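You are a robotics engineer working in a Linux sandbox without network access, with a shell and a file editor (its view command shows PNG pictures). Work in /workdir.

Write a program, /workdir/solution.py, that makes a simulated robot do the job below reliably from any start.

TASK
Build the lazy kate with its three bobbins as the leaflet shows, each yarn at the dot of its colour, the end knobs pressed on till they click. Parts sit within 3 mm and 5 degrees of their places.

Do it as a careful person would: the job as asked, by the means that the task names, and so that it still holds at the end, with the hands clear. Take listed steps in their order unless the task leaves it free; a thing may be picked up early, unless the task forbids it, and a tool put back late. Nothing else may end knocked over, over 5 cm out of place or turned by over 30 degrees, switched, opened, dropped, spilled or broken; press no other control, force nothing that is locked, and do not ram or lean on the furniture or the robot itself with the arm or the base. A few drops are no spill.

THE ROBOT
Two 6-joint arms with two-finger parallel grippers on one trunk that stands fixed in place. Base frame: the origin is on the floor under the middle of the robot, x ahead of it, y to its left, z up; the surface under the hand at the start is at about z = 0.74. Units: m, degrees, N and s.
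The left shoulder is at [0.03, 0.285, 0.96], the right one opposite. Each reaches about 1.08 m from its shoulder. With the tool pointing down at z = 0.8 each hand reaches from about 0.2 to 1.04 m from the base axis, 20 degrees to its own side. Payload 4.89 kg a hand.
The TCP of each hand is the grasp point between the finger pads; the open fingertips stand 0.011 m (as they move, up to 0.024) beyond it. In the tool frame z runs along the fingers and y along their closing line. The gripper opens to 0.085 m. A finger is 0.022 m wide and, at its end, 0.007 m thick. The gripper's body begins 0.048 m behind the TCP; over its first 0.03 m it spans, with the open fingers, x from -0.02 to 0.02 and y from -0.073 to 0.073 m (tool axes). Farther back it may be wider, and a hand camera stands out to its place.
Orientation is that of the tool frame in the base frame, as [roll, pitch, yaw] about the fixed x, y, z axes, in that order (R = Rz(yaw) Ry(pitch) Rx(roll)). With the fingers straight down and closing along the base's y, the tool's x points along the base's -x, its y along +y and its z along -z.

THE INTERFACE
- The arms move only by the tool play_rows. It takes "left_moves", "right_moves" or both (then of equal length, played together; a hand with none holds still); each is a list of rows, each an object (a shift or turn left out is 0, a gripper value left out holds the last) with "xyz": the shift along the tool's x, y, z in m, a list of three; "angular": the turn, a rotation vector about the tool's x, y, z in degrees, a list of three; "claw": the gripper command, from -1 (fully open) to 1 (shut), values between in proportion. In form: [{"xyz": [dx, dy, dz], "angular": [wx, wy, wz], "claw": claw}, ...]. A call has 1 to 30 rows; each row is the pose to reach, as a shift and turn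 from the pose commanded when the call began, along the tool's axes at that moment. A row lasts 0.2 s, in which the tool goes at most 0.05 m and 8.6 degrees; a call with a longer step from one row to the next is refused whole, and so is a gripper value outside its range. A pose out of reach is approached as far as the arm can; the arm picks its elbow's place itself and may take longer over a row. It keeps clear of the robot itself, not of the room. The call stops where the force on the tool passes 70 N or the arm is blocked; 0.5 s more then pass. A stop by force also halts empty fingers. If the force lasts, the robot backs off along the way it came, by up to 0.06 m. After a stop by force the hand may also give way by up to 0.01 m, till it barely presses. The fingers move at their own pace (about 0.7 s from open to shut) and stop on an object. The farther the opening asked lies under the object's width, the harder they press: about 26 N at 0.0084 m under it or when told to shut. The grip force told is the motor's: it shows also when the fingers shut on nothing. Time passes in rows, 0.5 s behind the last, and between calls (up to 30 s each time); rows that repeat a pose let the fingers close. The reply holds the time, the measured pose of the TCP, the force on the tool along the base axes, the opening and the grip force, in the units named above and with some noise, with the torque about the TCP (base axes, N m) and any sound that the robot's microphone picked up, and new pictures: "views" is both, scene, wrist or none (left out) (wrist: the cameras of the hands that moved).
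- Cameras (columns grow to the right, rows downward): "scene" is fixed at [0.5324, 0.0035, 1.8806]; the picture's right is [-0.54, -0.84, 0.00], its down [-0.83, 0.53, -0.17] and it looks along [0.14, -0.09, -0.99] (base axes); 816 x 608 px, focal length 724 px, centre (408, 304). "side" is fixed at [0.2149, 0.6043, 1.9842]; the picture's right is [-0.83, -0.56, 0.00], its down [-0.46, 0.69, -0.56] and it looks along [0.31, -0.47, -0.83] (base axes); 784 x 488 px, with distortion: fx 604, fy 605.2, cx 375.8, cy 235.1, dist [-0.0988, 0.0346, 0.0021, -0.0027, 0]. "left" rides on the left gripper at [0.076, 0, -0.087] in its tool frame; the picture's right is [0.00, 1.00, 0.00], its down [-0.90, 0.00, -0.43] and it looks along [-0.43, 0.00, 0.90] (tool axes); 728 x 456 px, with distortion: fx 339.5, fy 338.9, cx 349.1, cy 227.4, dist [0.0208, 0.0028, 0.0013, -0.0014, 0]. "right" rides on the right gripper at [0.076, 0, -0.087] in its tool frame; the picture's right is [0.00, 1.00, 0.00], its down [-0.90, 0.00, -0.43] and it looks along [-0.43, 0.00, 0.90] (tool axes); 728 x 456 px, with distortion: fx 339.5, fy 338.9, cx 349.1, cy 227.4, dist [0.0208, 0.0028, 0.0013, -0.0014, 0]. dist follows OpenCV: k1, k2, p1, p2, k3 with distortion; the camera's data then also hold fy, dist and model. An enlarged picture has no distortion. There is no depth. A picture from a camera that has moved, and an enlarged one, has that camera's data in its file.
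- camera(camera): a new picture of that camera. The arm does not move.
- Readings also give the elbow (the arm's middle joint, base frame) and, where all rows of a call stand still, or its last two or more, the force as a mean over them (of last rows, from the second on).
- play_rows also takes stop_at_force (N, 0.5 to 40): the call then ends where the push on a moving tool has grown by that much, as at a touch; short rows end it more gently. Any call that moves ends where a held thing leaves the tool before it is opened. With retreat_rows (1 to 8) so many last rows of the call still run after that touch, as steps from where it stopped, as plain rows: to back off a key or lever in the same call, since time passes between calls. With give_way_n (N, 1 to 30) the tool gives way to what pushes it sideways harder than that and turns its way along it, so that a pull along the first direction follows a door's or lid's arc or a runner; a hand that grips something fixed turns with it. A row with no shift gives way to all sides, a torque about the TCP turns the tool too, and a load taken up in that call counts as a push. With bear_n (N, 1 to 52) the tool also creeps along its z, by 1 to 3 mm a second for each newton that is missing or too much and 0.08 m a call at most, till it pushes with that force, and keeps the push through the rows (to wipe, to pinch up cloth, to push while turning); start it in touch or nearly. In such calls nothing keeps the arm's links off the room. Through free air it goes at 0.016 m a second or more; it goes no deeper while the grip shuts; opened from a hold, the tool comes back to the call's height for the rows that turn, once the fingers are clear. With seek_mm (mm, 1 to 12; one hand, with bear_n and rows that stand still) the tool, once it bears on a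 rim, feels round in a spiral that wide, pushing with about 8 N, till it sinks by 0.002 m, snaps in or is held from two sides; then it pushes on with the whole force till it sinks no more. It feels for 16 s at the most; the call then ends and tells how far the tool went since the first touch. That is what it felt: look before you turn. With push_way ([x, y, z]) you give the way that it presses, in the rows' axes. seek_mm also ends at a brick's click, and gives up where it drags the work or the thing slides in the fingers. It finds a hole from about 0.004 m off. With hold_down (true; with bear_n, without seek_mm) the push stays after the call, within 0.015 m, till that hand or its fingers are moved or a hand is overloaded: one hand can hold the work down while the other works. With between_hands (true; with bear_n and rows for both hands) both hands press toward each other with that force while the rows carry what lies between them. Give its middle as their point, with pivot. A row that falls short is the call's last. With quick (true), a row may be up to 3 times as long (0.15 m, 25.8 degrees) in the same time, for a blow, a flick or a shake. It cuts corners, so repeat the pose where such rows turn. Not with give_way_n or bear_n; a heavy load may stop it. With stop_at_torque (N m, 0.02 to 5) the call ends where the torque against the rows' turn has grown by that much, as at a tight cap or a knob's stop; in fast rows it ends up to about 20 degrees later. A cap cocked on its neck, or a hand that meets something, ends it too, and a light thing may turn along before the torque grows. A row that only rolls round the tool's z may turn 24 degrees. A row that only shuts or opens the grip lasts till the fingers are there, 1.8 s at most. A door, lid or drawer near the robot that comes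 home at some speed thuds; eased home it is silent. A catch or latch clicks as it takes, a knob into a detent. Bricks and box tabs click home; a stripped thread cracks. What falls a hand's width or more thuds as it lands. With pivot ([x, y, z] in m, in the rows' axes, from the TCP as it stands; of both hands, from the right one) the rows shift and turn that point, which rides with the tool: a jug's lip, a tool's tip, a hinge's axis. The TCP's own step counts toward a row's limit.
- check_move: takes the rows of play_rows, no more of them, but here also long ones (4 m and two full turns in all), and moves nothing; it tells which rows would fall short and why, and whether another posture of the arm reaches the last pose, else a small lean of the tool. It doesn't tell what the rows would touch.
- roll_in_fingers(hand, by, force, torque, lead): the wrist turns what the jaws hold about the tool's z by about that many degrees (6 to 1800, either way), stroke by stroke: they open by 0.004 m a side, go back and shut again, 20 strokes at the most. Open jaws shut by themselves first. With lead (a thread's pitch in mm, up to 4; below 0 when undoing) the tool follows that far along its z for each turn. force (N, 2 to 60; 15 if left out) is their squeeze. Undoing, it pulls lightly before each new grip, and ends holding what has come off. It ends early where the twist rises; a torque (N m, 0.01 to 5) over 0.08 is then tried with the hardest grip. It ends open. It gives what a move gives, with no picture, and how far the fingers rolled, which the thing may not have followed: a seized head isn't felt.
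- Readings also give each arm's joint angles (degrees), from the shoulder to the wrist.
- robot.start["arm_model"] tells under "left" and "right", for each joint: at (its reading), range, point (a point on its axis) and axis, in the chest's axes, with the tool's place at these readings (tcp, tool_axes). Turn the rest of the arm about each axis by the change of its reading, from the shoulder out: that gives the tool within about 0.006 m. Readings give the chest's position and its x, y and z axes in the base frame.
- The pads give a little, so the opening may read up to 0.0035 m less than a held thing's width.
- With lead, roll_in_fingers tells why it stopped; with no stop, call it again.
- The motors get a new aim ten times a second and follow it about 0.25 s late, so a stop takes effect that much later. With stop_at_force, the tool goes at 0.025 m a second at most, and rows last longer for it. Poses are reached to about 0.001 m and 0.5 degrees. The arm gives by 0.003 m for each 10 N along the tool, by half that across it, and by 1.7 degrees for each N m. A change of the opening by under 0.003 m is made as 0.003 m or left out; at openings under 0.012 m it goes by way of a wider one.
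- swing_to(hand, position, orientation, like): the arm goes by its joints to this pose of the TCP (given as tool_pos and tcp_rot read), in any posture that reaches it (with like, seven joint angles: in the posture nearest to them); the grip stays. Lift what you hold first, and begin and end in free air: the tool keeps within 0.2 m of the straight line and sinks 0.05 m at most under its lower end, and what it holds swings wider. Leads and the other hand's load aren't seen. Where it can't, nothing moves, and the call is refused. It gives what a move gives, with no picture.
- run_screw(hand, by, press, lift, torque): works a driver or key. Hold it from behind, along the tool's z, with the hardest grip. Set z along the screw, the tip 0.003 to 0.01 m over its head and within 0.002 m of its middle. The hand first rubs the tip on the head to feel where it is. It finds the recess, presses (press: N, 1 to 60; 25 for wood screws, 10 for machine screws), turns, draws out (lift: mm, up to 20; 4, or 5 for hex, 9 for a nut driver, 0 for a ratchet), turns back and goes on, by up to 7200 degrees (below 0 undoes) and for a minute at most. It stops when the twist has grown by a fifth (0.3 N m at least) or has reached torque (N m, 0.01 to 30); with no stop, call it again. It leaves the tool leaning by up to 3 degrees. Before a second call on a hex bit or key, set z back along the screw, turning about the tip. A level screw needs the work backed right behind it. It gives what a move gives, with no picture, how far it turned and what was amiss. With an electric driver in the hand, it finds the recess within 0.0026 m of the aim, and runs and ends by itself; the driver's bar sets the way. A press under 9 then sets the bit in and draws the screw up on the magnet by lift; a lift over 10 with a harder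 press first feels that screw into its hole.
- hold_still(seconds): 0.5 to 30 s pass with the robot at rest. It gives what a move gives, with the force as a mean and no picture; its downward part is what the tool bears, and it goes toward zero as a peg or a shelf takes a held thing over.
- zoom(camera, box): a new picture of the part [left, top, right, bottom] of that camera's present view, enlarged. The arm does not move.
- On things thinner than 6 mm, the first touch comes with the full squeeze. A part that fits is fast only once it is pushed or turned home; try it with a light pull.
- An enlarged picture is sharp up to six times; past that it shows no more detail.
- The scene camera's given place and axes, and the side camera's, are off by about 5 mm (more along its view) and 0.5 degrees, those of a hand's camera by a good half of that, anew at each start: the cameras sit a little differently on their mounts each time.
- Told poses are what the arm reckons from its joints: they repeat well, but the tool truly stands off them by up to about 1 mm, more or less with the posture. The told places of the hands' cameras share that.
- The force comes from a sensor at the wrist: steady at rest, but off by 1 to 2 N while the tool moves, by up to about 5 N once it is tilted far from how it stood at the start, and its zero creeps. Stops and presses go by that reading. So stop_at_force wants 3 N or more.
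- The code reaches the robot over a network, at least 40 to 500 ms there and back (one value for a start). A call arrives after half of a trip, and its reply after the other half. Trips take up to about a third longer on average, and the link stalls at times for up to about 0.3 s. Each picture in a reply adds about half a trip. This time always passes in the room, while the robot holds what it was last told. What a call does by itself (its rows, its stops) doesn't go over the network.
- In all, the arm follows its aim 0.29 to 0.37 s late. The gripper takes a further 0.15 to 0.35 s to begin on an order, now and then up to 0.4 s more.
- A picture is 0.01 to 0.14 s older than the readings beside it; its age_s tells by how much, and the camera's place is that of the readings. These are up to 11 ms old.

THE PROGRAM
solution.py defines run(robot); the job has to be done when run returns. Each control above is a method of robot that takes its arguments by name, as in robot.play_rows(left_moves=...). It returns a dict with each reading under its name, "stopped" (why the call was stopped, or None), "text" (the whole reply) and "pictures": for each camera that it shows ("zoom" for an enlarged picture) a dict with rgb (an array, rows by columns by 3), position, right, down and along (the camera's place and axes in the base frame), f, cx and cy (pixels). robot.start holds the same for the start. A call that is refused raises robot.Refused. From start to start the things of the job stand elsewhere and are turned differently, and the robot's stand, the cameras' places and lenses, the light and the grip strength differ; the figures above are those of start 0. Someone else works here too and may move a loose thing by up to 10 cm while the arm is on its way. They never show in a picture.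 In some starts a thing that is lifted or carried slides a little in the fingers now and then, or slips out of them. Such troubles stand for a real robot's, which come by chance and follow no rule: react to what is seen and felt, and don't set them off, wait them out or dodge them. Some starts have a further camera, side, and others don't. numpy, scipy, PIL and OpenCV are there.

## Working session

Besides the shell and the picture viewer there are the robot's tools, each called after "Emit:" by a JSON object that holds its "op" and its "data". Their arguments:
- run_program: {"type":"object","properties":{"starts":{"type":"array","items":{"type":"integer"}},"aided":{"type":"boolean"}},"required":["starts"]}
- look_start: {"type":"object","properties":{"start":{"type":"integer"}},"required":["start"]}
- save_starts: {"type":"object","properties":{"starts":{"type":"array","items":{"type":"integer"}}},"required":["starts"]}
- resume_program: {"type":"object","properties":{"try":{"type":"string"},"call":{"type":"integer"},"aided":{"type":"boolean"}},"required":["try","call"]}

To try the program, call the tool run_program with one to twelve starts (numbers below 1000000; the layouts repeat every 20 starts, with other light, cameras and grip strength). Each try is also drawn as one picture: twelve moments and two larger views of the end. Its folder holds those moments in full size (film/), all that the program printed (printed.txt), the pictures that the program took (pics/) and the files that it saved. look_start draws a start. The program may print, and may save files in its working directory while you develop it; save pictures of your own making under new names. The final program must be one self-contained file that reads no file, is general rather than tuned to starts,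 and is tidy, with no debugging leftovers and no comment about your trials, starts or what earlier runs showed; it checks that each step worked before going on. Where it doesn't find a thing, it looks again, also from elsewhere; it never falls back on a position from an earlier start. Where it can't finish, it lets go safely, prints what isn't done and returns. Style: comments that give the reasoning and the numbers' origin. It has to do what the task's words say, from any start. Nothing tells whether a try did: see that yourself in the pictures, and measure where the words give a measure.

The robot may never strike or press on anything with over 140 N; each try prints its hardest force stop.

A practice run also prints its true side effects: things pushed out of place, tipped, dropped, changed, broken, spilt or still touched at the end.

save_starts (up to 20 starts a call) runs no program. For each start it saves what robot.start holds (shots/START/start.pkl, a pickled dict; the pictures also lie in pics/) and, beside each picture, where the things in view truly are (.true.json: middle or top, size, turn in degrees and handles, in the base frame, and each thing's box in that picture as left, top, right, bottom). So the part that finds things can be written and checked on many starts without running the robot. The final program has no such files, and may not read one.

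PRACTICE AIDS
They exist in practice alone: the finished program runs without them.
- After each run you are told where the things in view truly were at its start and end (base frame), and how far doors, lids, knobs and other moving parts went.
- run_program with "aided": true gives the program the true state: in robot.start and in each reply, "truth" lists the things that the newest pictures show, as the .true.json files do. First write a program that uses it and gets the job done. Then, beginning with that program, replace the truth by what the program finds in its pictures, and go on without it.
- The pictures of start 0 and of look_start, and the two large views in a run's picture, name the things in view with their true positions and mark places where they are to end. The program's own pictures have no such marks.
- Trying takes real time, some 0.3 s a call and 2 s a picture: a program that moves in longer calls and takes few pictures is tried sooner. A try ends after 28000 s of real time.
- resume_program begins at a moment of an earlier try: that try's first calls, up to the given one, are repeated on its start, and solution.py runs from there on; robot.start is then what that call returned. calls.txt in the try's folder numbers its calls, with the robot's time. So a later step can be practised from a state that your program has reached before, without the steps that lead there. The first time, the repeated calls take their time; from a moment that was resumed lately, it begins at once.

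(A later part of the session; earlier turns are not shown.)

Emit:
{"op": "run_program", "data": {"starts": [292,293,294,295,296,297,298,299,300,301,306,308]}}

```text
start 292: the program ran to its end; ended at 705 s after 355 calls; force stops 0; side effects: none; picture: runs/042_start292/film.png
truly, at the start (base frame, m): lazy kate base middle [0.608, -0.049, 0.756], turned -24.0 degrees; steel rod middle [0.558, 0.189, 0.822], turned -94.0 degrees; brake washer middle [0.577, 0.239, 0.772], turned -94.0 degrees; grooved whorl middle [0.571, -0.268, 0.759], turned -89.0 degrees; wound core middle [0.732, -0.32, 0.787], turned -155.0 degrees; bobbin flange middle [0.658, -0.266, 0.757], turned -89.0 degrees; steel rod middle [0.613, 0.185, 0.822], turned -94.0 degrees; brake washer middle [0.647, 0.234, 0.772], turned -94.0 degrees; grooved whorl middle [0.573, -0.355, 0.759], turned -89.0 degrees; wound core middle [0.843, -0.415, 0.775], turned -85.0 degrees; bobbin flange middle [0.66, -0.353, 0.757], turned -89.0 degrees; steel rod middle [0.668, 0.181, 0.822], turned -94.0 degrees; brake washer middle [0.717, 0.229, 0.772], turned -94.0 degrees; grooved whorl middle [0.575, -0.442, 0.759], turned -89.0 degrees; wound core middle [0.748, -0.244, 0.787], turned -72.0 degrees; bobbin flange middle [0.662, -0.44, 0.757], turned -89.0 degrees
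truly, at the end (base frame, m): lazy kate base middle [0.608, -0.049, 0.756], turned -24.0 degrees; steel rod middle [0.611, -0.044, 0.827], turned -94.0 degrees; brake washer middle [0.524, -0.005, 0.777], turned -96.0 degrees; grooved whorl middle [0.611, -0.044, 0.789], turned -89.0 degrees; wound core middle [0.525, -0.005, 0.831], turned -155.0 degrees; bobbin flange middle [0.525, -0.006, 0.871], turned -89.0 degrees; steel rod middle [0.524, -0.005, 0.827], turned -95.0 degrees; brake washer middle [0.698, -0.083, 0.777], turned -96.0 degrees; grooved whorl middle [0.524, -0.005, 0.789], turned -88.0 degrees; wound core middle [0.611, -0.044, 0.831], turned -85.0 degrees; bobbin flange middle [0.611, -0.044, 0.871], turned -88.0 degrees; steel rod middle [0.698, -0.083, 0.827], turned -95.0 degrees; brake washer middle [0.611, -0.044, 0.777], turned -96.0 degrees; grooved whorl middle [0.698, -0.083, 0.789], turned -88.0 degrees; wound core middle [0.698, -0.083, 0.831], turned -73.0 degrees; bobbin flange middle [0.698, -0.083, 0.871], turned -89.0 degrees
The lazy kate is built.

start 293: the program ran to its end; ended at 611 s after 367 calls; force stops 0; side effects: none; picture: runs/042_start293/film.png
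truly, at the start (base frame, m): lazy kate base middle [0.625, -0.088, 0.756], turned -175.0 degrees; steel rod middle [0.596, 0.156, 0.822], turned -84.0 degrees; brake washer middle [0.606, 0.208, 0.772], turned -84.0 degrees; grooved whorl middle [0.581, -0.254, 0.759], turned 13.0 degrees; wound core middle [0.747, -0.365, 0.787], turned -90.0 degrees; bobbin flange middle [0.66, -0.278, 0.757], turned -90.0 degrees; steel rod middle [0.651, 0.162, 0.822], turned -84.0 degrees; brake washer middle [0.675, 0.215, 0.772], turned -84.0 degrees; grooved whorl middle [0.573, -0.365, 0.759], turned -90.0 degrees; wound core middle [0.831, -0.472, 0.775], turned 11.0 degrees; bobbin flange middle [0.66, -0.365, 0.757], turned -90.0 degrees; steel rod middle [0.705, 0.167, 0.822], turned -84.0 degrees; brake washer middle [0.745, 0.223, 0.772], turned -84.0 degrees; grooved whorl middle [0.551, -0.461, 0.759], turned -145.0 degrees; wound core middle [0.756, -0.164, 0.761], turned -178.0 degrees; bobbin flange middle [0.66, -0.452, 0.757], turned -90.0 degrees
truly, at the end (base frame, m): lazy kate base middle [0.625, -0.088, 0.756], turned -175.0 degrees; steel rod middle [0.72, -0.086, 0.827], turned -84.0 degrees; brake washer middle [0.626, -0.094, 0.777], turned -81.0 degrees; grooved whorl middle [0.531, -0.101, 0.789], turned 21.0 degrees; wound core middle [0.721, -0.086, 0.831], turned -90.0 degrees; bobbin flange middle [0.721, -0.086, 0.871], turned -90.0 degrees; steel rod middle [0.626, -0.094, 0.827], turned -83.0 degrees; brake washer middle [0.721, -0.087, 0.777], turned -81.0 degrees; grooved whorl middle [0.721, -0.086, 0.789], turned -89.0 degrees; wound core middle [0.626, -0.094, 0.831], turned 12.0 degrees; bobbin flange middle [0.626, -0.094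, 0.871], turned -91.0 degrees; steel rod middle [0.531, -0.101, 0.827], turned -86.0 degrees; brake washer middle [0.531, -0.101, 0.777], turned -81.0 degrees; grooved whorl middle [0.626, -0.094, 0.789], turned -141.0 degrees; wound core middle [0.531, -0.102, 0.831], turned -154.0 degrees; bobbin flange middle [0.531, -0.101, 0.871], turned -90.0 degrees
The lazy kate is built.

start 294: the program ran to its end; ended at 609 s after 353 calls; force stops 0; side effects: none; picture: runs/042_start294/film.png
truly, at the start (base frame, m): lazy kate base middle [0.714, 0.121, 0.756], turned 169.0 degrees; steel rod middle [0.608, 0.334, 0.822], turned -105.0 degrees; brake washer middle [0.636, 0.379, 0.772], turned -105.0 degrees; grooved whorl middle [0.619, -0.188, 0.759], turned -90.0 degrees; wound core middle [0.792, -0.276, 0.787], turned -90.0 degrees; bobbin flange middle [0.706, -0.189, 0.757], turned -90.0 degrees; steel rod middle [0.661, 0.319, 0.822], turned -105.0 degrees; brake washer middle [0.703, 0.361, 0.772], turned -105.0 degrees; grooved whorl middle [0.618, -0.275, 0.759], turned -90.0 degrees; wound core middle [0.886, -0.391, 0.775], turned 61.0 degrees; bobbin flange middle [0.705, -0.276, 0.757], turned -90.0 degrees; steel rod middle [0.714, 0.305, 0.822], turned -105.0 degrees; brake washer middle [0.771, 0.342, 0.772], turned -105.0 degrees; grooved whorl middle [0.598, -0.356, 0.759], turned 41.0 degrees; wound core middle [0.793, -0.189, 0.787], turned -90.0 degrees; bobbin flange middle [0.705, -0.363, 0.757], turned -90.0 degrees
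truly, at the end (base frame, m): lazy kate base middle [0.714, 0.122, 0.756], turned 169.0 degrees; steel rod middle [0.62, 0.134, 0.827], turned -106.0 degrees; brake washer middle [0.62, 0.135, 0.777], turned -122.0 degrees; grooved whorl middle [0.62, 0.134, 0.789], turned -91.0 degrees; wound core middle [0.806, 0.097, 0.831], turned -90.0 degrees; bobbin flange middle [0.806, 0.097, 0.871], turned -89.0 degrees; steel rod middle [0.806, 0.097, 0.827], turned -107.0 degrees; brake washer middle [0.714, 0.116, 0.777], turned -122.0 degrees; grooved whorl middle [0.714, 0.116, 0.789], turned -122.0 degrees; wound core middle [0.714, 0.115, 0.831], turned 1.0 degrees; bobbin flange middle [0.714, 0.115, 0.871], turned -121.0 degrees; steel rod middle [0.713, 0.116, 0.827], turned -106.0 degrees; brake washer middle [0.806, 0.097, 0.777], turned -121.0 degrees; grooved whorl middle [0.807, 0.097, 0.789], turned -58.0 degrees; wound core middle [0.62, 0.135, 0.831], turned -91.0 degrees; bobbin flange middle [0.62, 0.134, 0.871], turned -90.0 degrees
The lazy kate is built.

start 295: the program ran to its end; ended at 767 s after 376 calls; force stops 0; side effects: none; picture: runs/042_start295/film.png
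truly, at the start (base frame, m): lazy kate base middle [0.713, -0.066, 0.756], turned -39.0 degrees; steel rod middle [0.678, 0.147, 0.822], turned -84.0 degrees; brake washer middle [0.688, 0.2, 0.772], turned -84.0 degrees; grooved whorl middle [0.671, -0.291, 0.759], turned -87.0 degrees; wound core middle [0.871, -0.398, 0.787], turned 88.0 degrees; bobbin flange middle [0.772, -0.253, 0.757], turned -179.0 degrees; steel rod middle [0.733, 0.153, 0.822], turned -84.0 degrees; brake washer middle [0.757, 0.207, 0.772], turned -84.0 degrees; grooved whorl middle [0.676, -0.378, 0.759], turned -87.0 degrees; wound core middle [0.923, -0.464, 0.775], turned -149.0 degrees; bobbin flange middle [0.792, -0.372, 0.757], turned -31.0 degrees; steel rod middle [0.788, 0.159, 0.822], turned -84.0 degrees; brake washer middle [0.827, 0.215, 0.772], turned -84.0 degrees; grooved whorl middle [0.68, -0.465, 0.759], turned -87.0 degrees; wound core middle [0.845, -0.283, 0.787], turned -87.0 degrees; bobbin flange middle [0.767, -0.461, 0.757], turned -87.0 degrees
truly, at the end (base frame, m): lazy kate base middle [0.713, -0.066, 0.756], turned -39.0 degrees; steel rod middle [0.791, -0.121, 0.827], turned -84.0 degrees; brake washer middle [0.717, -0.061, 0.777], turned -81.0 degrees; grooved whorl middle [0.79, -0.121, 0.789], turned -86.0 degrees; wound core middle [0.644, -0.001, 0.831], turned 88.0 degrees; bobbin flange middle [0.644, -0.001, 0.871], turned -179.0 degrees; steel rod middle [0.643, -0.001, 0.827], turned -83.0 degrees; brake washer middle [0.644, -0.001, 0.777], turned -57.0 degrees; grooved whorl middle [0.717, -0.062, 0.789], turned -86.0 degrees; wound core middle [0.717, -0.061, 0.831], turned -149.0 degrees; bobbin flange middle [0.717, -0.062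, 0.871], turned -32.0 degrees; steel rod middle [0.717, -0.061, 0.827], turned -83.0 degrees; brake washer middle [0.791, -0.121, 0.777], turned 10.0 degrees; grooved whorl middle [0.643, -0.001, 0.789], turned -86.0 degrees; wound core middle [0.79, -0.121, 0.831], turned -87.0 degrees; bobbin flange middle [0.791, -0.121, 0.871], turned -87.0 degrees
Setback: the washer is not where it was
The lazy kate is built.

start 296: the program ran to its end; ended at 614 s after 362 calls; force stops 0; side effects: none; picture: runs/042_start296/film.png
truly, at the start (base frame, m): lazy kate base middle [0.719, -0.014, 0.756], turned -55.0 degrees; steel rod middle [0.627, 0.232, 0.822], turned -100.0 degrees; brake washer middle [0.651, 0.28, 0.772], turned -100.0 degrees; grooved whorl middle [0.62, -0.268, 0.759], turned -91.0 degrees; wound core middle [0.792, -0.359, 0.787], turned -91.0 degrees; bobbin flange middle [0.707, -0.27, 0.757], turned -91.0 degrees; steel rod middle [0.682, 0.223, 0.822], turned -100.0 degrees; brake washer middle [0.72, 0.268, 0.772], turned -100.0 degrees; grooved whorl middle [0.618, -0.355, 0.759], turned -91.0 degrees; wound core middle [0.879, -0.394, 0.775], turned -19.0 degrees; bobbin flange middle [0.697, -0.362, 0.757], turned 157.0 degrees; steel rod middle [0.736, 0.213, 0.822], turned -100.0 degrees; brake washer middle [0.789, 0.255, 0.772], turned -100.0 degrees; grooved whorl middle [0.587, -0.46, 0.759], turned 125.0 degrees; wound core middle [0.794, -0.272, 0.787], turned -91.0 degrees; bobbin flange middle [0.753, -0.46, 0.757], turned 19.0 degrees
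truly, at the end (base frame, m): lazy kate base middle [0.719, -0.014, 0.756], turned -55.0 degrees; steel rod middle [0.779, -0.088, 0.827], turned -100.0 degrees; brake washer middle [0.779, -0.088, 0.777], turned -100.0 degrees; grooved whorl middle [0.669, 0.067, 0.789], turned -93.0 degrees; wound core middle [0.669, 0.067, 0.831], turned -91.0 degrees; bobbin flange middle [0.669, 0.067, 0.871], turned -91.0 degrees; steel rod middle [0.724, -0.011, 0.827], turned -101.0 degrees; brake washer middle [0.724, -0.011, 0.777], turned -110.0 degrees; grooved whorl middle [0.724, -0.011, 0.789], turned -92.0 degrees; wound core middle [0.724, -0.011, 0.831], turned -18.0 degrees; bobbin flange middle [0.724, -0.011, 0.871], turned 157.0 degrees; steel rod middle [0.669, 0.067, 0.827], turned -102.0 degrees; brake washer middle [0.669, 0.067, 0.777], turned -126.0 degrees; grooved whorl middle [0.779, -0.088, 0.789], turned 131.0 degrees; wound core middle [0.779, -0.088, 0.831], turned -90.0 degrees; bobbin flange middle [0.779, -0.088, 0.871], turned 16.0 degrees
The lazy kate is built.

start 297: the program ran to its end; ended at 680 s after 361 calls; force stops 0; side effects: none; picture: runs/042_start297/film.png
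truly, at the start (base frame, m): lazy kate base middle [0.756, 0.019, 0.756], turned 162.0 degrees; steel rod middle [0.645, 0.284, 0.822], turned -109.0 degrees; brake washer middle [0.675, 0.328, 0.772], turned -109.0 degrees; grooved whorl middle [0.669, -0.136, 0.759], turned -4.0 degrees; wound core middle [0.847, -0.288, 0.787], turned -33.0 degrees; bobbin flange middle [0.76, -0.178, 0.757], turned -90.0 degrees; steel rod middle [0.697, 0.267, 0.822], turned -109.0 degrees; brake washer middle [0.742, 0.306, 0.772], turned -109.0 degrees; grooved whorl middle [0.673, -0.265, 0.759], turned -90.0 degrees; wound core middle [0.946, -0.34, 0.775], turned -139.0 degrees; bobbin flange middle [0.76, -0.265, 0.757], turned -90.0 degrees; steel rod middle [0.749, 0.249, 0.822], turned -109.0 degrees; brake washer middle [0.808, 0.283, 0.772], turned -109.0 degrees; grooved whorl middle [0.661, -0.345, 0.759], turned -117.0 degrees; wound core middle [0.847, -0.178, 0.787], turned -90.0 degrees; bobbin flange middle [0.76, -0.352, 0.757], turned -90.0 degrees
truly, at the end (base frame, m): lazy kate base middle [0.756, 0.019, 0.756], turned 162.0 degrees; steel rod middle [0.844, -0.016, 0.827], turned -109.0 degrees; brake washer middle [0.664, 0.043, 0.777], turned -121.0 degrees; grooved whorl middle [0.664, 0.044, 0.789], turned -5.0 degrees; wound core middle [0.845, -0.016, 0.831], turned -33.0 degrees; bobbin flange middle [0.664, 0.044, 0.871], turned -90.0 degrees; steel rod middle [0.664, 0.044, 0.827], turned -109.0 degrees; brake washer middle [0.754, 0.013, 0.777], turned -118.0 degrees; grooved whorl middle [0.754, 0.014, 0.789], turned -90.0 degrees; wound core middle [0.754, 0.014, 0.831], turned -168.0 degrees; bobbin flange middle [0.755, 0.014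, 0.871], turned -90.0 degrees; steel rod middle [0.754, 0.014, 0.827], turned -108.0 degrees; brake washer middle [0.844, -0.017, 0.777], turned -153.0 degrees; grooved whorl middle [0.844, -0.017, 0.789], turned -129.0 degrees; wound core middle [0.664, 0.044, 0.831], turned -90.0 degrees; bobbin flange middle [0.845, -0.016, 0.871], turned -90.0 degrees
The lazy kate is built.

start 298: the program ran to its end; ended at 633 s after 391 calls; force stops 0; side effects: none; picture: runs/042_start298/film.png
truly, at the start (base frame, m): lazy kate base middle [0.654, -0.068, 0.756], turned -174.0 degrees; steel rod middle [0.541, 0.307, 0.822], turned -116.0 degrees; brake washer middle [0.577, 0.346, 0.772], turned -116.0 degrees; grooved whorl middle [0.573, -0.226, 0.759], turned -90.0 degrees; wound core middle [0.748, -0.312, 0.787], turned -90.0 degrees; bobbin flange middle [0.66, -0.226, 0.757], turned -90.0 degrees; steel rod middle [0.59, 0.283, 0.822], turned -116.0 degrees; brake washer middle [0.639, 0.315, 0.772], turned -116.0 degrees; grooved whorl middle [0.574, -0.313, 0.759], turned -90.0 degrees; wound core middle [0.854, -0.377, 0.76], turned -86.0 degrees; bobbin flange middle [0.661, -0.313, 0.757], turned -90.0 degrees; steel rod middle [0.639, 0.258, 0.822], turned -116.0 degrees; brake washer middle [0.702, 0.284, 0.772], turned -116.0 degrees; grooved whorl middle [0.581, -0.423, 0.759], turned -176.0 degrees; wound core middle [0.747, -0.225, 0.787], turned -90.0 degrees; bobbin flange middle [0.661, -0.4, 0.757], turned -90.0 degrees
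truly, at the end (base frame, m): lazy kate base middle [0.654, -0.068, 0.756], turned -174.0 degrees; steel rod middle [0.749, -0.065, 0.827], turned -125.0 degrees; brake washer middle [0.655, -0.074, 0.777], turned -108.0 degrees; grooved whorl middle [0.56, -0.083, 0.789], turned -76.0 degrees; wound core middle [0.749, -0.065, 0.831], turned -90.0 degrees; bobbin flange middle [0.56, -0.083, 0.871], turned -90.0 degrees; steel rod middle [0.655, -0.074, 0.827], turned -120.0 degrees; brake washer middle [0.56, -0.083, 0.777], turned -106.0 degrees; grooved whorl middle [0.655, -0.074, 0.789], turned -90.0 degrees; wound core middle [0.655, -0.074, 0.831], turned -165.0 degrees; bobbin flange middle [0.75, -0.066, 0.871], turned -90.0 degrees; steel rod middle [0.56, -0.083, 0.827], turned -117.0 degrees; brake washer middle [0.749, -0.065, 0.777], turned -94.0 degrees; grooved whorl middle [0.75, -0.065, 0.789], turned -174.0 degrees; wound core middle [0.56, -0.083, 0.831], turned -90.0 degrees; bobbin flange middle [0.655, -0.074, 0.871], turned -90.0 degrees
The lazy kate is built.

start 299: the program ran to its end; ended at 1043 s after 486 calls; force stops 0; side effects: none; picture: runs/042_start299/film.png
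truly, at the start (base frame, m): lazy kate base middle [0.657, -0.083, 0.756], turned -39.0 degrees; steel rod middle [0.601, 0.147, 0.822], turned -88.0 degrees; brake washer middle [0.614, 0.199, 0.772], turned -88.0 degrees; grooved whorl middle [0.573, -0.278, 0.759], turned -90.0 degrees; wound core middle [0.747, -0.365, 0.787], turned -90.0 degrees; bobbin flange middle [0.676, -0.285, 0.757], turned -163.0 degrees; steel rod middle [0.656, 0.149, 0.822], turned -88.0 degrees; brake washer middle [0.684, 0.202, 0.772], turned -88.0 degrees; grooved whorl middle [0.573, -0.365, 0.759], turned -90.0 degrees; wound core middle [0.781, -0.484, 0.787], turned 138.0 degrees; bobbin flange middle [0.66, -0.365, 0.757], turned -90.0 degrees; steel rod middle [0.711, 0.152, 0.822], turned -88.0 degrees; brake washer middle [0.754, 0.204, 0.772], turned -88.0 degrees; grooved whorl middle [0.523, -0.466, 0.757], turned 144.0 degrees; wound core middle [0.747, -0.278, 0.787], turned -90.0 degrees; bobbin flange middle [0.66, -0.452, 0.757], turned -90.0 degrees
truly, at the end (base frame, m): lazy kate base middle [0.657, -0.083, 0.756], turned -39.0 degrees; steel rod middle [0.661, -0.077, 0.827], turned -87.0 degrees; brake washer middle [0.66, -0.078, 0.777], turned -86.0 degrees; grooved whorl middle [0.661, -0.078, 0.789], turned -90.0 degrees; wound core middle [0.587, -0.017, 0.831], turned -90.0 degrees; bobbin flange middle [0.586, -0.017, 0.871], turned 177.0 degrees; steel rod middle [0.734, -0.138, 0.827], turned -88.0 degrees; brake washer middle [0.734, -0.138, 0.777], turned -90.0 degrees; grooved whorl middle [0.587, -0.018, 0.789], turned -90.0 degrees; wound core middle [0.661, -0.077, 0.831], turned 138.0 degrees; bobbin flange middle [0.661, -0.077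, 0.871], turned -75.0 degrees; steel rod middle [0.587, -0.018, 0.827], turned -88.0 degrees; brake washer middle [0.587, -0.018, 0.777], turned -84.0 degrees; grooved whorl middle [0.734, -0.138, 0.789], turned 115.0 degrees; wound core middle [0.734, -0.138, 0.831], turned -90.0 degrees; bobbin flange middle [0.734, -0.138, 0.871], turned -90.0 degrees
Setback: the flange has left the fingers
Setback: the bar has left the fingers
Setback: the hands cannot get at the bar
Setback: no bar is to be seen
Setback: the bar is not where it was
Setback: the bar is not where it was
Setback: the hands cannot get at the bar
Setback: the bar is not where it was
Setback: the bar is not where it was
Giving up: 8 attempts failed
Not done: bar at the yellow dot, knob at the red dot, knob at the yellow dot, knob at the blue dot, click at the red dot, click at the yellow dot, click at the blue dot

start 300: the program ran to its end; ended at 653 s after 372 calls; force stops 0; side effects: none; picture: runs/042_start300/film.png
truly, at the start (base frame, m): lazy kate base middle [0.648, -0.033, 0.756], turned -127.0 degrees; steel rod middle [0.648, 0.243, 0.822], turned -98.0 degrees; brake washer middle [0.67, 0.291, 0.772], turned -98.0 degrees; grooved whorl middle [0.617, -0.29, 0.759], turned -87.0 degrees; wound core middle [0.796, -0.368, 0.787], turned -87.0 degrees; bobbin flange middle [0.693, -0.262, 0.757], turned -12.0 degrees; steel rod middle [0.703, 0.235, 0.822], turned -98.0 degrees; brake washer middle [0.74, 0.281, 0.772], turned -98.0 degrees; grooved whorl middle [0.622, -0.377, 0.759], turned -87.0 degrees; wound core middle [0.863, -0.439, 0.775], turned 108.0 degrees; bobbin flange middle [0.712, -0.358, 0.757], turned 138.0 degrees; steel rod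 middle [0.757, 0.227, 0.822], turned -98.0 degrees; brake washer middle [0.809, 0.271, 0.772], turned -98.0 degrees; grooved whorl middle [0.626, -0.464, 0.759], turned -87.0 degrees; wound core middle [0.769, -0.256, 0.787], turned -138.0 degrees; bobbin flange middle [0.702, -0.475, 0.757], turned -77.0 degrees
truly, at the end (base frame, m): lazy kate base middle [0.648, -0.033, 0.756], turned -127.0 degrees; steel rod middle [0.596, -0.112, 0.827], turned -97.0 degrees; brake washer middle [0.596, -0.112, 0.777], turned -104.0 degrees; grooved whorl middle [0.711, 0.039, 0.789], turned -86.0 degrees; wound core middle [0.711, 0.04, 0.831], turned -87.0 degrees; bobbin flange middle [0.653, -0.037, 0.871], turned -11.0 degrees; steel rod middle [0.653, -0.036, 0.827], turned -98.0 degrees; brake washer middle [0.653, -0.036, 0.777], turned -105.0 degrees; grooved whorl middle [0.654, -0.036, 0.789], turned -85.0 degrees; wound core middle [0.653, -0.037, 0.831], turned 108.0 degrees; bobbin flange middle [0.711, 0.04, 0.871], turned 140.0 degrees; steel rod middle [0.711, 0.039, 0.827], turned -98.0 degrees; brake washer middle [0.711, 0.04, 0.777], turned -103.0 degrees; grooved whorl middle [0.596, -0.112, 0.789], turned -85.0 degrees; wound core middle [0.597, -0.112, 0.831], turned -137.0 degrees; bobbin flange middle [0.597, -0.112, 0.871], turned -77.0 degrees
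Setback: the flange is not where it was
The lazy kate is built.

start 301: the program ran to its end; ended at 633 s after 385 calls; force stops 0; side effects: none; picture: runs/042_start301/film.png
truly, at the start (base frame, m): lazy kate base middle [0.636, 0.096, 0.756], turned -157.0 degrees; steel rod middle [0.588, 0.288, 0.822], turned -74.0 degrees; brake washer middle [0.589, 0.341, 0.772], turned -74.0 degrees; grooved whorl middle [0.573, -0.178, 0.759], turned -90.0 degrees; wound core middle [0.742, -0.245, 0.787], turned 14.0 degrees; bobbin flange middle [0.656, -0.148, 0.757], turned -81.0 degrees; steel rod middle [0.641, 0.302, 0.822], turned -74.0 degrees; brake washer middle [0.656, 0.36, 0.772], turned -74.0 degrees; grooved whorl middle [0.573, -0.265, 0.759], turned -90.0 degrees; wound core middle [0.847, -0.326, 0.761], turned 94.0 degrees; bobbin flange middle [0.66, -0.265, 0.757], turned -90.0 degrees; steel rod middle [0.694, 0.317, 0.822], turned -74.0 degrees; brake washer middle [0.724, 0.378, 0.772], turned -74.0 degrees; grooved whorl middle [0.551, -0.341, 0.759], turned -19.0 degrees; wound core middle [0.747, -0.178, 0.787], turned -90.0 degrees; bobbin flange middle [0.66, -0.352, 0.757], turned -90.0 degrees
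truly, at the end (base frame, m): lazy kate base middle [0.636, 0.096, 0.756], turned -157.0 degrees; steel rod middle [0.639, 0.091, 0.827], turned -75.0 degrees; brake washer middle [0.551, 0.053, 0.777], turned -64.0 degrees; grooved whorl middle [0.639, 0.091, 0.789], turned -90.0 degrees; wound core middle [0.726, 0.128, 0.831], turned -15.0 degrees; bobbin flange middle [0.552, 0.053, 0.871], turned -81.0 degrees; steel rod middle [0.726, 0.128, 0.827], turned -74.0 degrees; brake washer middle [0.726, 0.128, 0.777], turned -58.0 degrees; grooved whorl middle [0.551, 0.053, 0.789], turned -90.0 degrees; wound core middle [0.639, 0.091, 0.831], turned 135.0 degrees; bobbin flange middle [0.639, 0.091, 0.871], turned -90.0 degrees; steel rod middle [0.551, 0.053, 0.827], turned -74.0 degrees; brake washer middle [0.639, 0.091, 0.777], turned 4.0 degrees; grooved whorl middle [0.726, 0.128, 0.789], turned -104.0 degrees; wound core middle [0.551, 0.054, 0.831], turned -90.0 degrees; bobbin flange middle [0.727, 0.128, 0.871], turned -150.0 degrees
Setback: the washer is not where it was
The lazy kate is built.

start 306: the program ran to its end; ended at 631 s after 390 calls; force stops 0; side effects: none; picture: runs/042_start306/film.png
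truly, at the start (base frame, m): lazy kate base middle [0.742, -0.006, 0.756], turned -10.0 degrees; steel rod middle [0.668, 0.227, 0.822], turned -75.0 degrees; brake washer middle [0.669, 0.28, 0.772], turned -75.0 degrees; grooved whorl middle [0.674, -0.202, 0.759], turned -93.0 degrees; wound core middle [0.879, -0.351, 0.787], turned -76.0 degrees; bobbin flange middle [0.761, -0.222, 0.757], turned -93.0 degrees; steel rod middle [0.721, 0.241, 0.822], turned -75.0 degrees; brake washer middle [0.737, 0.298, 0.772], turned -75.0 degrees; grooved whorl middle [0.669, -0.289, 0.759], turned -93.0 degrees; wound core middle [0.94, -0.417, 0.76], turned 91.0 degrees; bobbin flange middle [0.756, -0.293, 0.757], turned -93.0 degrees; steel rod middle [0.774, 0.255, 0.822], turned -75.0 degrees; brake washer middle [0.805, 0.316, 0.772], turned -75.0 degrees; grooved whorl middle [0.632, -0.378, 0.759], turned -24.0 degrees; wound core middle [0.847, -0.211, 0.787], turned -93.0 degrees; bobbin flange middle [0.795, -0.417, 0.757], turned -26.0 degrees
truly, at the end (base frame, m): lazy kate base middle [0.742, -0.006, 0.756], turned -10.0 degrees; steel rod middle [0.836, -0.016, 0.827], turned -75.0 degrees; brake washer middle [0.65, 0.017, 0.777], turned -69.0 degrees; grooved whorl middle [0.65, 0.017, 0.789], turned -95.0 degrees; wound core middle [0.65, 0.017, 0.831], turned -76.0 degrees; bobbin flange middle [0.744, 0.0, 0.871], turned -133.0 degrees; steel rod middle [0.743, 0.0, 0.827], turned -75.0 degrees; brake washer middle [0.743, 0.0, 0.777], turned -60.0 degrees; grooved whorl middle [0.743, 0.0, 0.789], turned -94.0 degrees; wound core middle [0.743, 0.0, 0.831], turned -106.0 degrees; bobbin flange middle [0.837, -0.016, 0.871], turned -94.0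 degrees; steel rod middle [0.65, 0.017, 0.827], turned -75.0 degrees; brake washer middle [0.837, -0.016, 0.777], turned -55.0 degrees; grooved whorl middle [0.837, -0.016, 0.789], turned -14.0 degrees; wound core middle [0.837, -0.016, 0.831], turned -94.0 degrees; bobbin flange middle [0.65, 0.017, 0.871], turned -26.0 degrees
The lazy kate is built.

start 308: the program ran to its end; ended at 728 s after 393 calls; force stops 0; side effects: none; picture: runs/042_start308/film.png
truly, at the start (base frame, m): lazy kate base middle [0.74, -0.062, 0.756], turned 106.0 degrees; steel rod middle [0.705, 0.152, 0.822], turned -88.0 degrees; brake washer middle [0.718, 0.203, 0.772], turned -88.0 degrees; grooved whorl middle [0.673, -0.278, 0.759], turned -90.0 degrees; wound core middle [0.847, -0.365, 0.787], turned -90.0 degrees; bobbin flange middle [0.76, -0.278, 0.757], turned -90.0 degrees; steel rod middle [0.76, 0.154, 0.822], turned -88.0 degrees; brake washer middle [0.788, 0.206, 0.772], turned -88.0 degrees; grooved whorl middle [0.673, -0.365, 0.759], turned -90.0 degrees; wound core middle [0.95, -0.448, 0.761], turned -94.0 degrees; bobbin flange middle [0.76, -0.365, 0.757], turned -90.0 degrees; steel rod middle [0.815, 0.156, 0.822], turned -88.0 degrees; brake washer middle [0.858, 0.208, 0.772], turned -88.0 degrees; grooved whorl middle [0.673, -0.452, 0.759], turned -90.0 degrees; wound core middle [0.83, -0.271, 0.787], turned 50.0 degrees; bobbin flange middle [0.776, -0.48, 0.757], turned 63.0 degrees
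truly, at the end (base frame, m): lazy kate base middle [0.74, -0.062, 0.756], turned 106.0 degrees; steel rod middle [0.76, -0.154, 0.827], turned -84.0 degrees; brake washer middle [0.76, -0.154, 0.777], turned 3.0 degrees; grooved whorl middle [0.708, 0.028, 0.789], turned -93.0 degrees; wound core middle [0.76, -0.154, 0.831], turned -90.0 degrees; bobbin flange middle [0.76, -0.154, 0.871], turned -90.0 degrees; steel rod middle [0.734, -0.063, 0.827], turned -88.0 degrees; brake washer middle [0.708, 0.028, 0.777], turned -93.0 degrees; grooved whorl middle [0.734, -0.064, 0.789], turned -90.0 degrees; wound core middle [0.734, -0.063, 0.831], turned -105.0 degrees; bobbin flange middle [0.708, 0.028, 0.871], turned -96.0 degrees; steel rod middle [0.707, 0.028, 0.827], turned -87.0 degrees; brake washer middle [0.734, -0.064, 0.777], turned -87.0 degrees; grooved whorl middle [0.76, -0.154, 0.789], turned -91.0 degrees; wound core middle [0.707, 0.028, 0.831], turned 49.0 degrees; bobbin flange middle [0.734, -0.063, 0.871], turned 70.0 degrees
Setback: the whorl is not where it was
The lazy kate is built.
```

```bash
cd /workdir; ls runs/042_start299/pics | grep png | tail -45 | tr '\n' ' '; echo; grep -n "" runs/042_start299/calls.txt | sed -n '345,420p' | cut -d: -f2 | tr '\n' ';'; cat mont.py; cat ends.py
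```

```text
431_left.png 434_right.png 436_right.png 438_right.png 440_right.png 443_zoom.png 445_zoom.png 449_zoom.png 451_scene.png 453_left.png 455_left.png 457_left.png 459_left.png 462_right.png 464_right.png 466_right.png 468_right.png 470_zoom.png 473_zoom.png 475_zoom.png 479_zoom.png 482_scene.png 484_left.png 486_left.png 488_left.png 490_left.png 493_right.png 495_right.png 497_right.png 499_right.png 501_zoom.png 503_zoom.png 508_zoom.png 510_scene.png 512_left.png 514_left.png 516_left.png 518_left.png 521_right.png 523_right.png 525_right.png 527_right.png 529_zoom.png 531_zoom.png 536_zoom.png 
345 726.3 s zoom;346 729.4 s play_rows;347 729.8 s zoom;348 734.0 s play_rows;349 734.5 s camera;350 739.4 s play_rows;351 739.8 s camera;352 743.5 s play_rows;353 743.9 s camera;354 747.7 s play_rows;355 748.1 s camera;356 751.8 s play_rows;357 752.2 s camera;358 757.5 s play_rows;359 761.1 s play_rows;360 761.6 s camera;361 765.1 s play_rows;362 765.5 s camera;363 770.1 s play_rows;364 770.5 s camera;365 774.0 s play_rows;366 774.5 s camera;367 777.4 s play_rows;368 777.9 s zoom;369 780.9 s play_rows;370 781.4 s zoom;371 785.7 s play_rows;372 786.2 s check_move;373 789.2 s play_rows;374 789.7 s zoom;375 793.5 s play_rows;376 793.9 s camera;377 798.7 s play_rows;378 799.1 s camera;379 802.7 s play_rows;380 803.1 s camera;381 807.0 s play_rows;382 807.5 s camera;383 811.0 s play_rows;384 811.4 s camera;385 816.7 s play_rows;386 820.5 s play_rows;387 820.9 s camera;388 824.4 s play_rows;389 824.8 s camera;390 828.8 s play_rows;391 829.2 s camera;392 832.7 s play_rows;393 833.1 s camera;394 836.2 s play_rows;395 836.6 s zoom;396 839.6 s play_rows;397 840.1 s zoom;398 844.5 s play_rows;399 845.0 s check_move;400 848.0 s play_rows;401 848.5 s zoom;402 852.3 s play_rows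;403 852.8 s camera;404 857.7 s play_rows;405 858.1 s camera;406 861.9 s play_rows;407 862.3 s camera;408 866.3 s play_rows;409 866.7 s camera;410 870.3 s play_rows;411 870.8 s camera;412 876.1 s play_rows;413 878.9 s play_rows;414 879.3 s camera;415 882.7 s play_rows;416 883.2 s camera;417 887.2 s play_rows;418 887.6 s camera;419 891.1 s play_rows;420 891.6 s camera;import sys,cv2,numpy as np
def mont(files,out,cols,scale=1.0,labels=None):
    ims=[cv2.imread(f) if isinstance(f,str) else f for f in files]
    ims=[cv2.resize(i,None,fx=scale,fy=scale,interpolation=cv2.INTER_AREA if scale<1 else cv2.INTER_CUBIC) for i in ims]
    h=max(i.shape[0] for i in ims);w=max(i.shape[1] for i in ims)
    rows=(len(ims)+cols-1)//cols
    M=np.zeros((h*rows,w*cols,3),np.uint8)
    for k,i in enumerate(ims):
        r,c=divmod(k,cols);M[r*h:r*h+i.shape[0],c*w:c*w+i.shape[1]]=i
        l=labels[k] if labels else (files[k][-28:] if isinstance(files[k],str) else str(k))
        cv2.putText(M,str(l),(c*w+4,r*h+14),0,0.45,(0,255,0),1)
    cv2.imwrite(out,M)
if __name__=='__main__':
    mont(sys.argv[4:],sys.argv[1],int(sys.argv[2]),float(sys.argv[3]))
import cv2,glob,sys,numpy as np
from mont import mont
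ims=[];L=[]
for d in sorted(glob.glob('runs/%s_*'%sys.argv[1])):
    f=sorted(glob.glob(d+'/film/*'))[-1];im=cv2.imread(f)
    ims.append(im);L.append(d[-6:])
mont(ims,'m.png',3,1.0,L)
```

View /workdir/runs/042_start299/film.png

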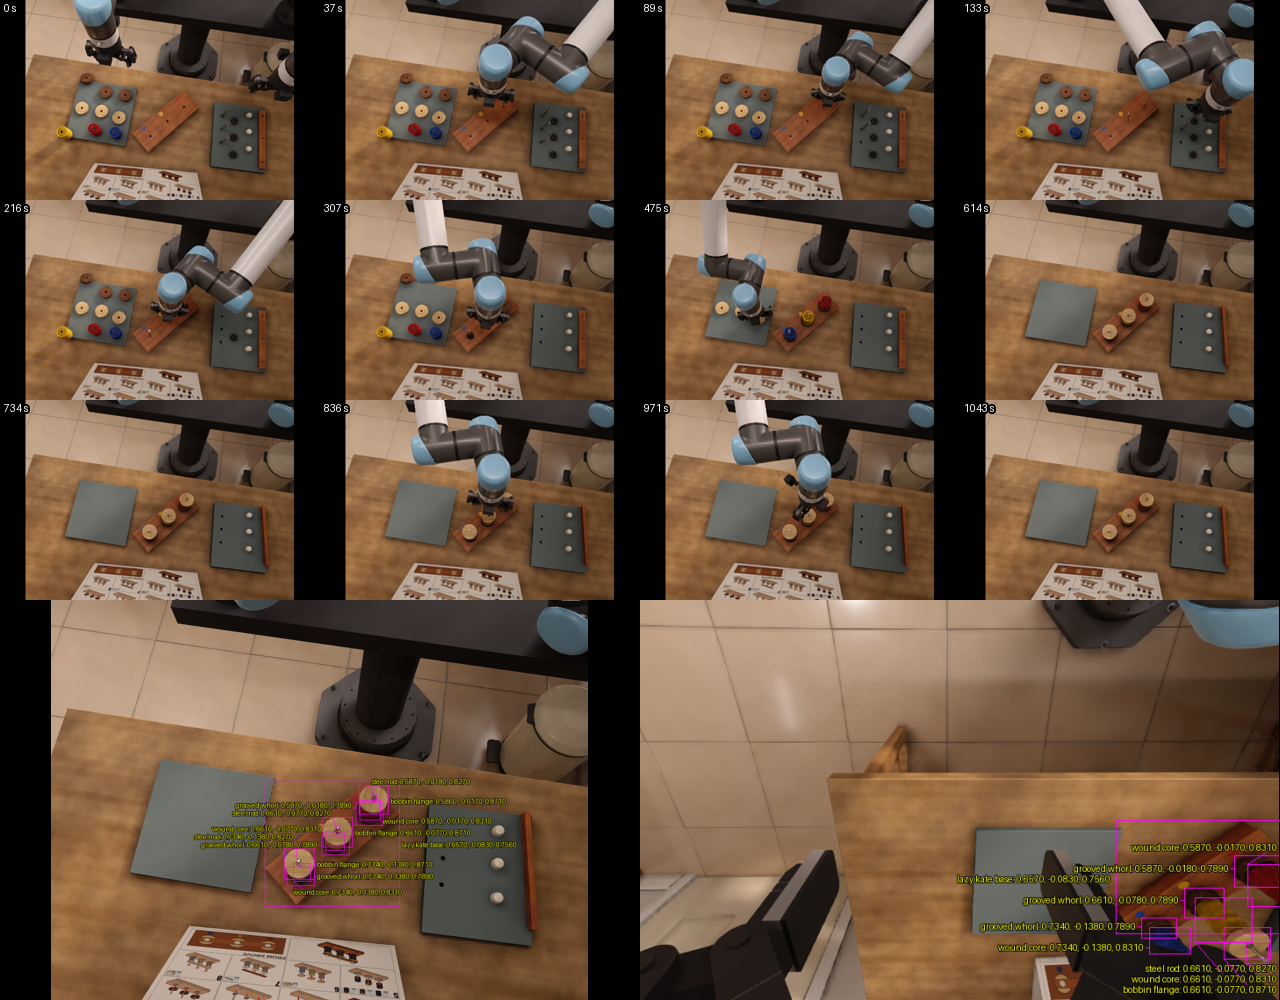

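```bash
cd /workdir && ls runs/042_start299/pics | grep png | tail -105 | head -60 | tr '\n' ' '; echo; sed -n '288,346p' runs/042_start299/calls.txt | tr '\n' ';'
```

```text
269_zoom.png 270_zoom.png 274_zoom.png 277_zoom.png 281_zoom.png 287_scene.png 289_zoom.png 291_zoom.png 294_zoom.png 297_zoom.png 303_zoom.png 304_zoom.png 309_zoom.png 312_zoom.png 315_zoom.png 321_zoom.png 322_zoom.png 326_zoom.png 330_zoom.png 333_zoom.png 340_scene.png 342_left.png 344_left.png 346_left.png 348_left.png 351_right.png 353_right.png 356_right.png 358_right.png 360_zoom.png 362_zoom.png 366_zoom.png 369_scene.png 371_left.png 373_left.png 375_left.png 377_left.png 380_right.png 382_right.png 384_right.png 387_right.png 389_zoom.png 391_zoom.png 393_zoom.png 395_scene.png 397_left.png 399_left.png 401_left.png 403_left.png 406_right.png 408_right.png 410_right.png 413_right.png 415_zoom.png 417_zoom.png 421_zoom.png 423_scene.png 425_left.png 427_left.png 429_left.png 
288 600.0 s check_move;289 602.1 s play_rows;290 602.5 s zoom;291 603.5 s check_move;292 605.5 s play_rows;293 607.4 s play_rows;294 609.8 s play_rows;295 613.1 s play_rows;296 613.6 s camera;297 618.5 s play_rows;298 618.9 s camera;299 622.6 s play_rows;300 623.0 s camera;301 626.9 s play_rows;302 627.3 s camera;303 631.8 s play_rows;304 632.2 s camera;305 637.5 s play_rows;306 640.4 s play_rows;307 640.9 s camera;308 644.4 s play_rows;309 644.9 s camera;310 648.9 s play_rows;311 649.3 s camera;312 652.8 s play_rows;313 653.2 s camera;314 656.1 s play_rows;315 656.5 s zoom;316 659.6 s play_rows;317 660.0 s zoom;318 664.3 s play_rows;319 664.8 s check_move;320 668.0 s play_rows;321 668.5 s zoom;322 669.8 s check_move;323 678.9 s play_rows;324 679.3 s camera;325 684.2 s play_rows;326 684.6 s camera;327 688.3 s play_rows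;328 688.7 s camera;329 693.7 s play_rows;330 694.1 s camera;331 697.7 s play_rows;332 698.1 s camera;333 703.4 s play_rows;334 706.2 s play_rows;335 706.7 s camera;336 710.2 s play_rows;337 710.7 s camera;338 714.7 s play_rows;339 715.1 s camera;340 718.7 s play_rows;341 719.1 s camera;342 722.6 s play_rows;343 723.0 s zoom;344 725.9 s play_rows;345 726.3 s zoom;346 729.4 s play_rows;
```

```bash
cd /workdir && P=runs/042_start299/pics && python mont.py m.png 2 0.9 $P/340_scene.png $P/342_left.png $P/346_left.png $P/366_zoom.png $P/333_zoom.png $P/421_zoom.png
```

```text
(no output)
```

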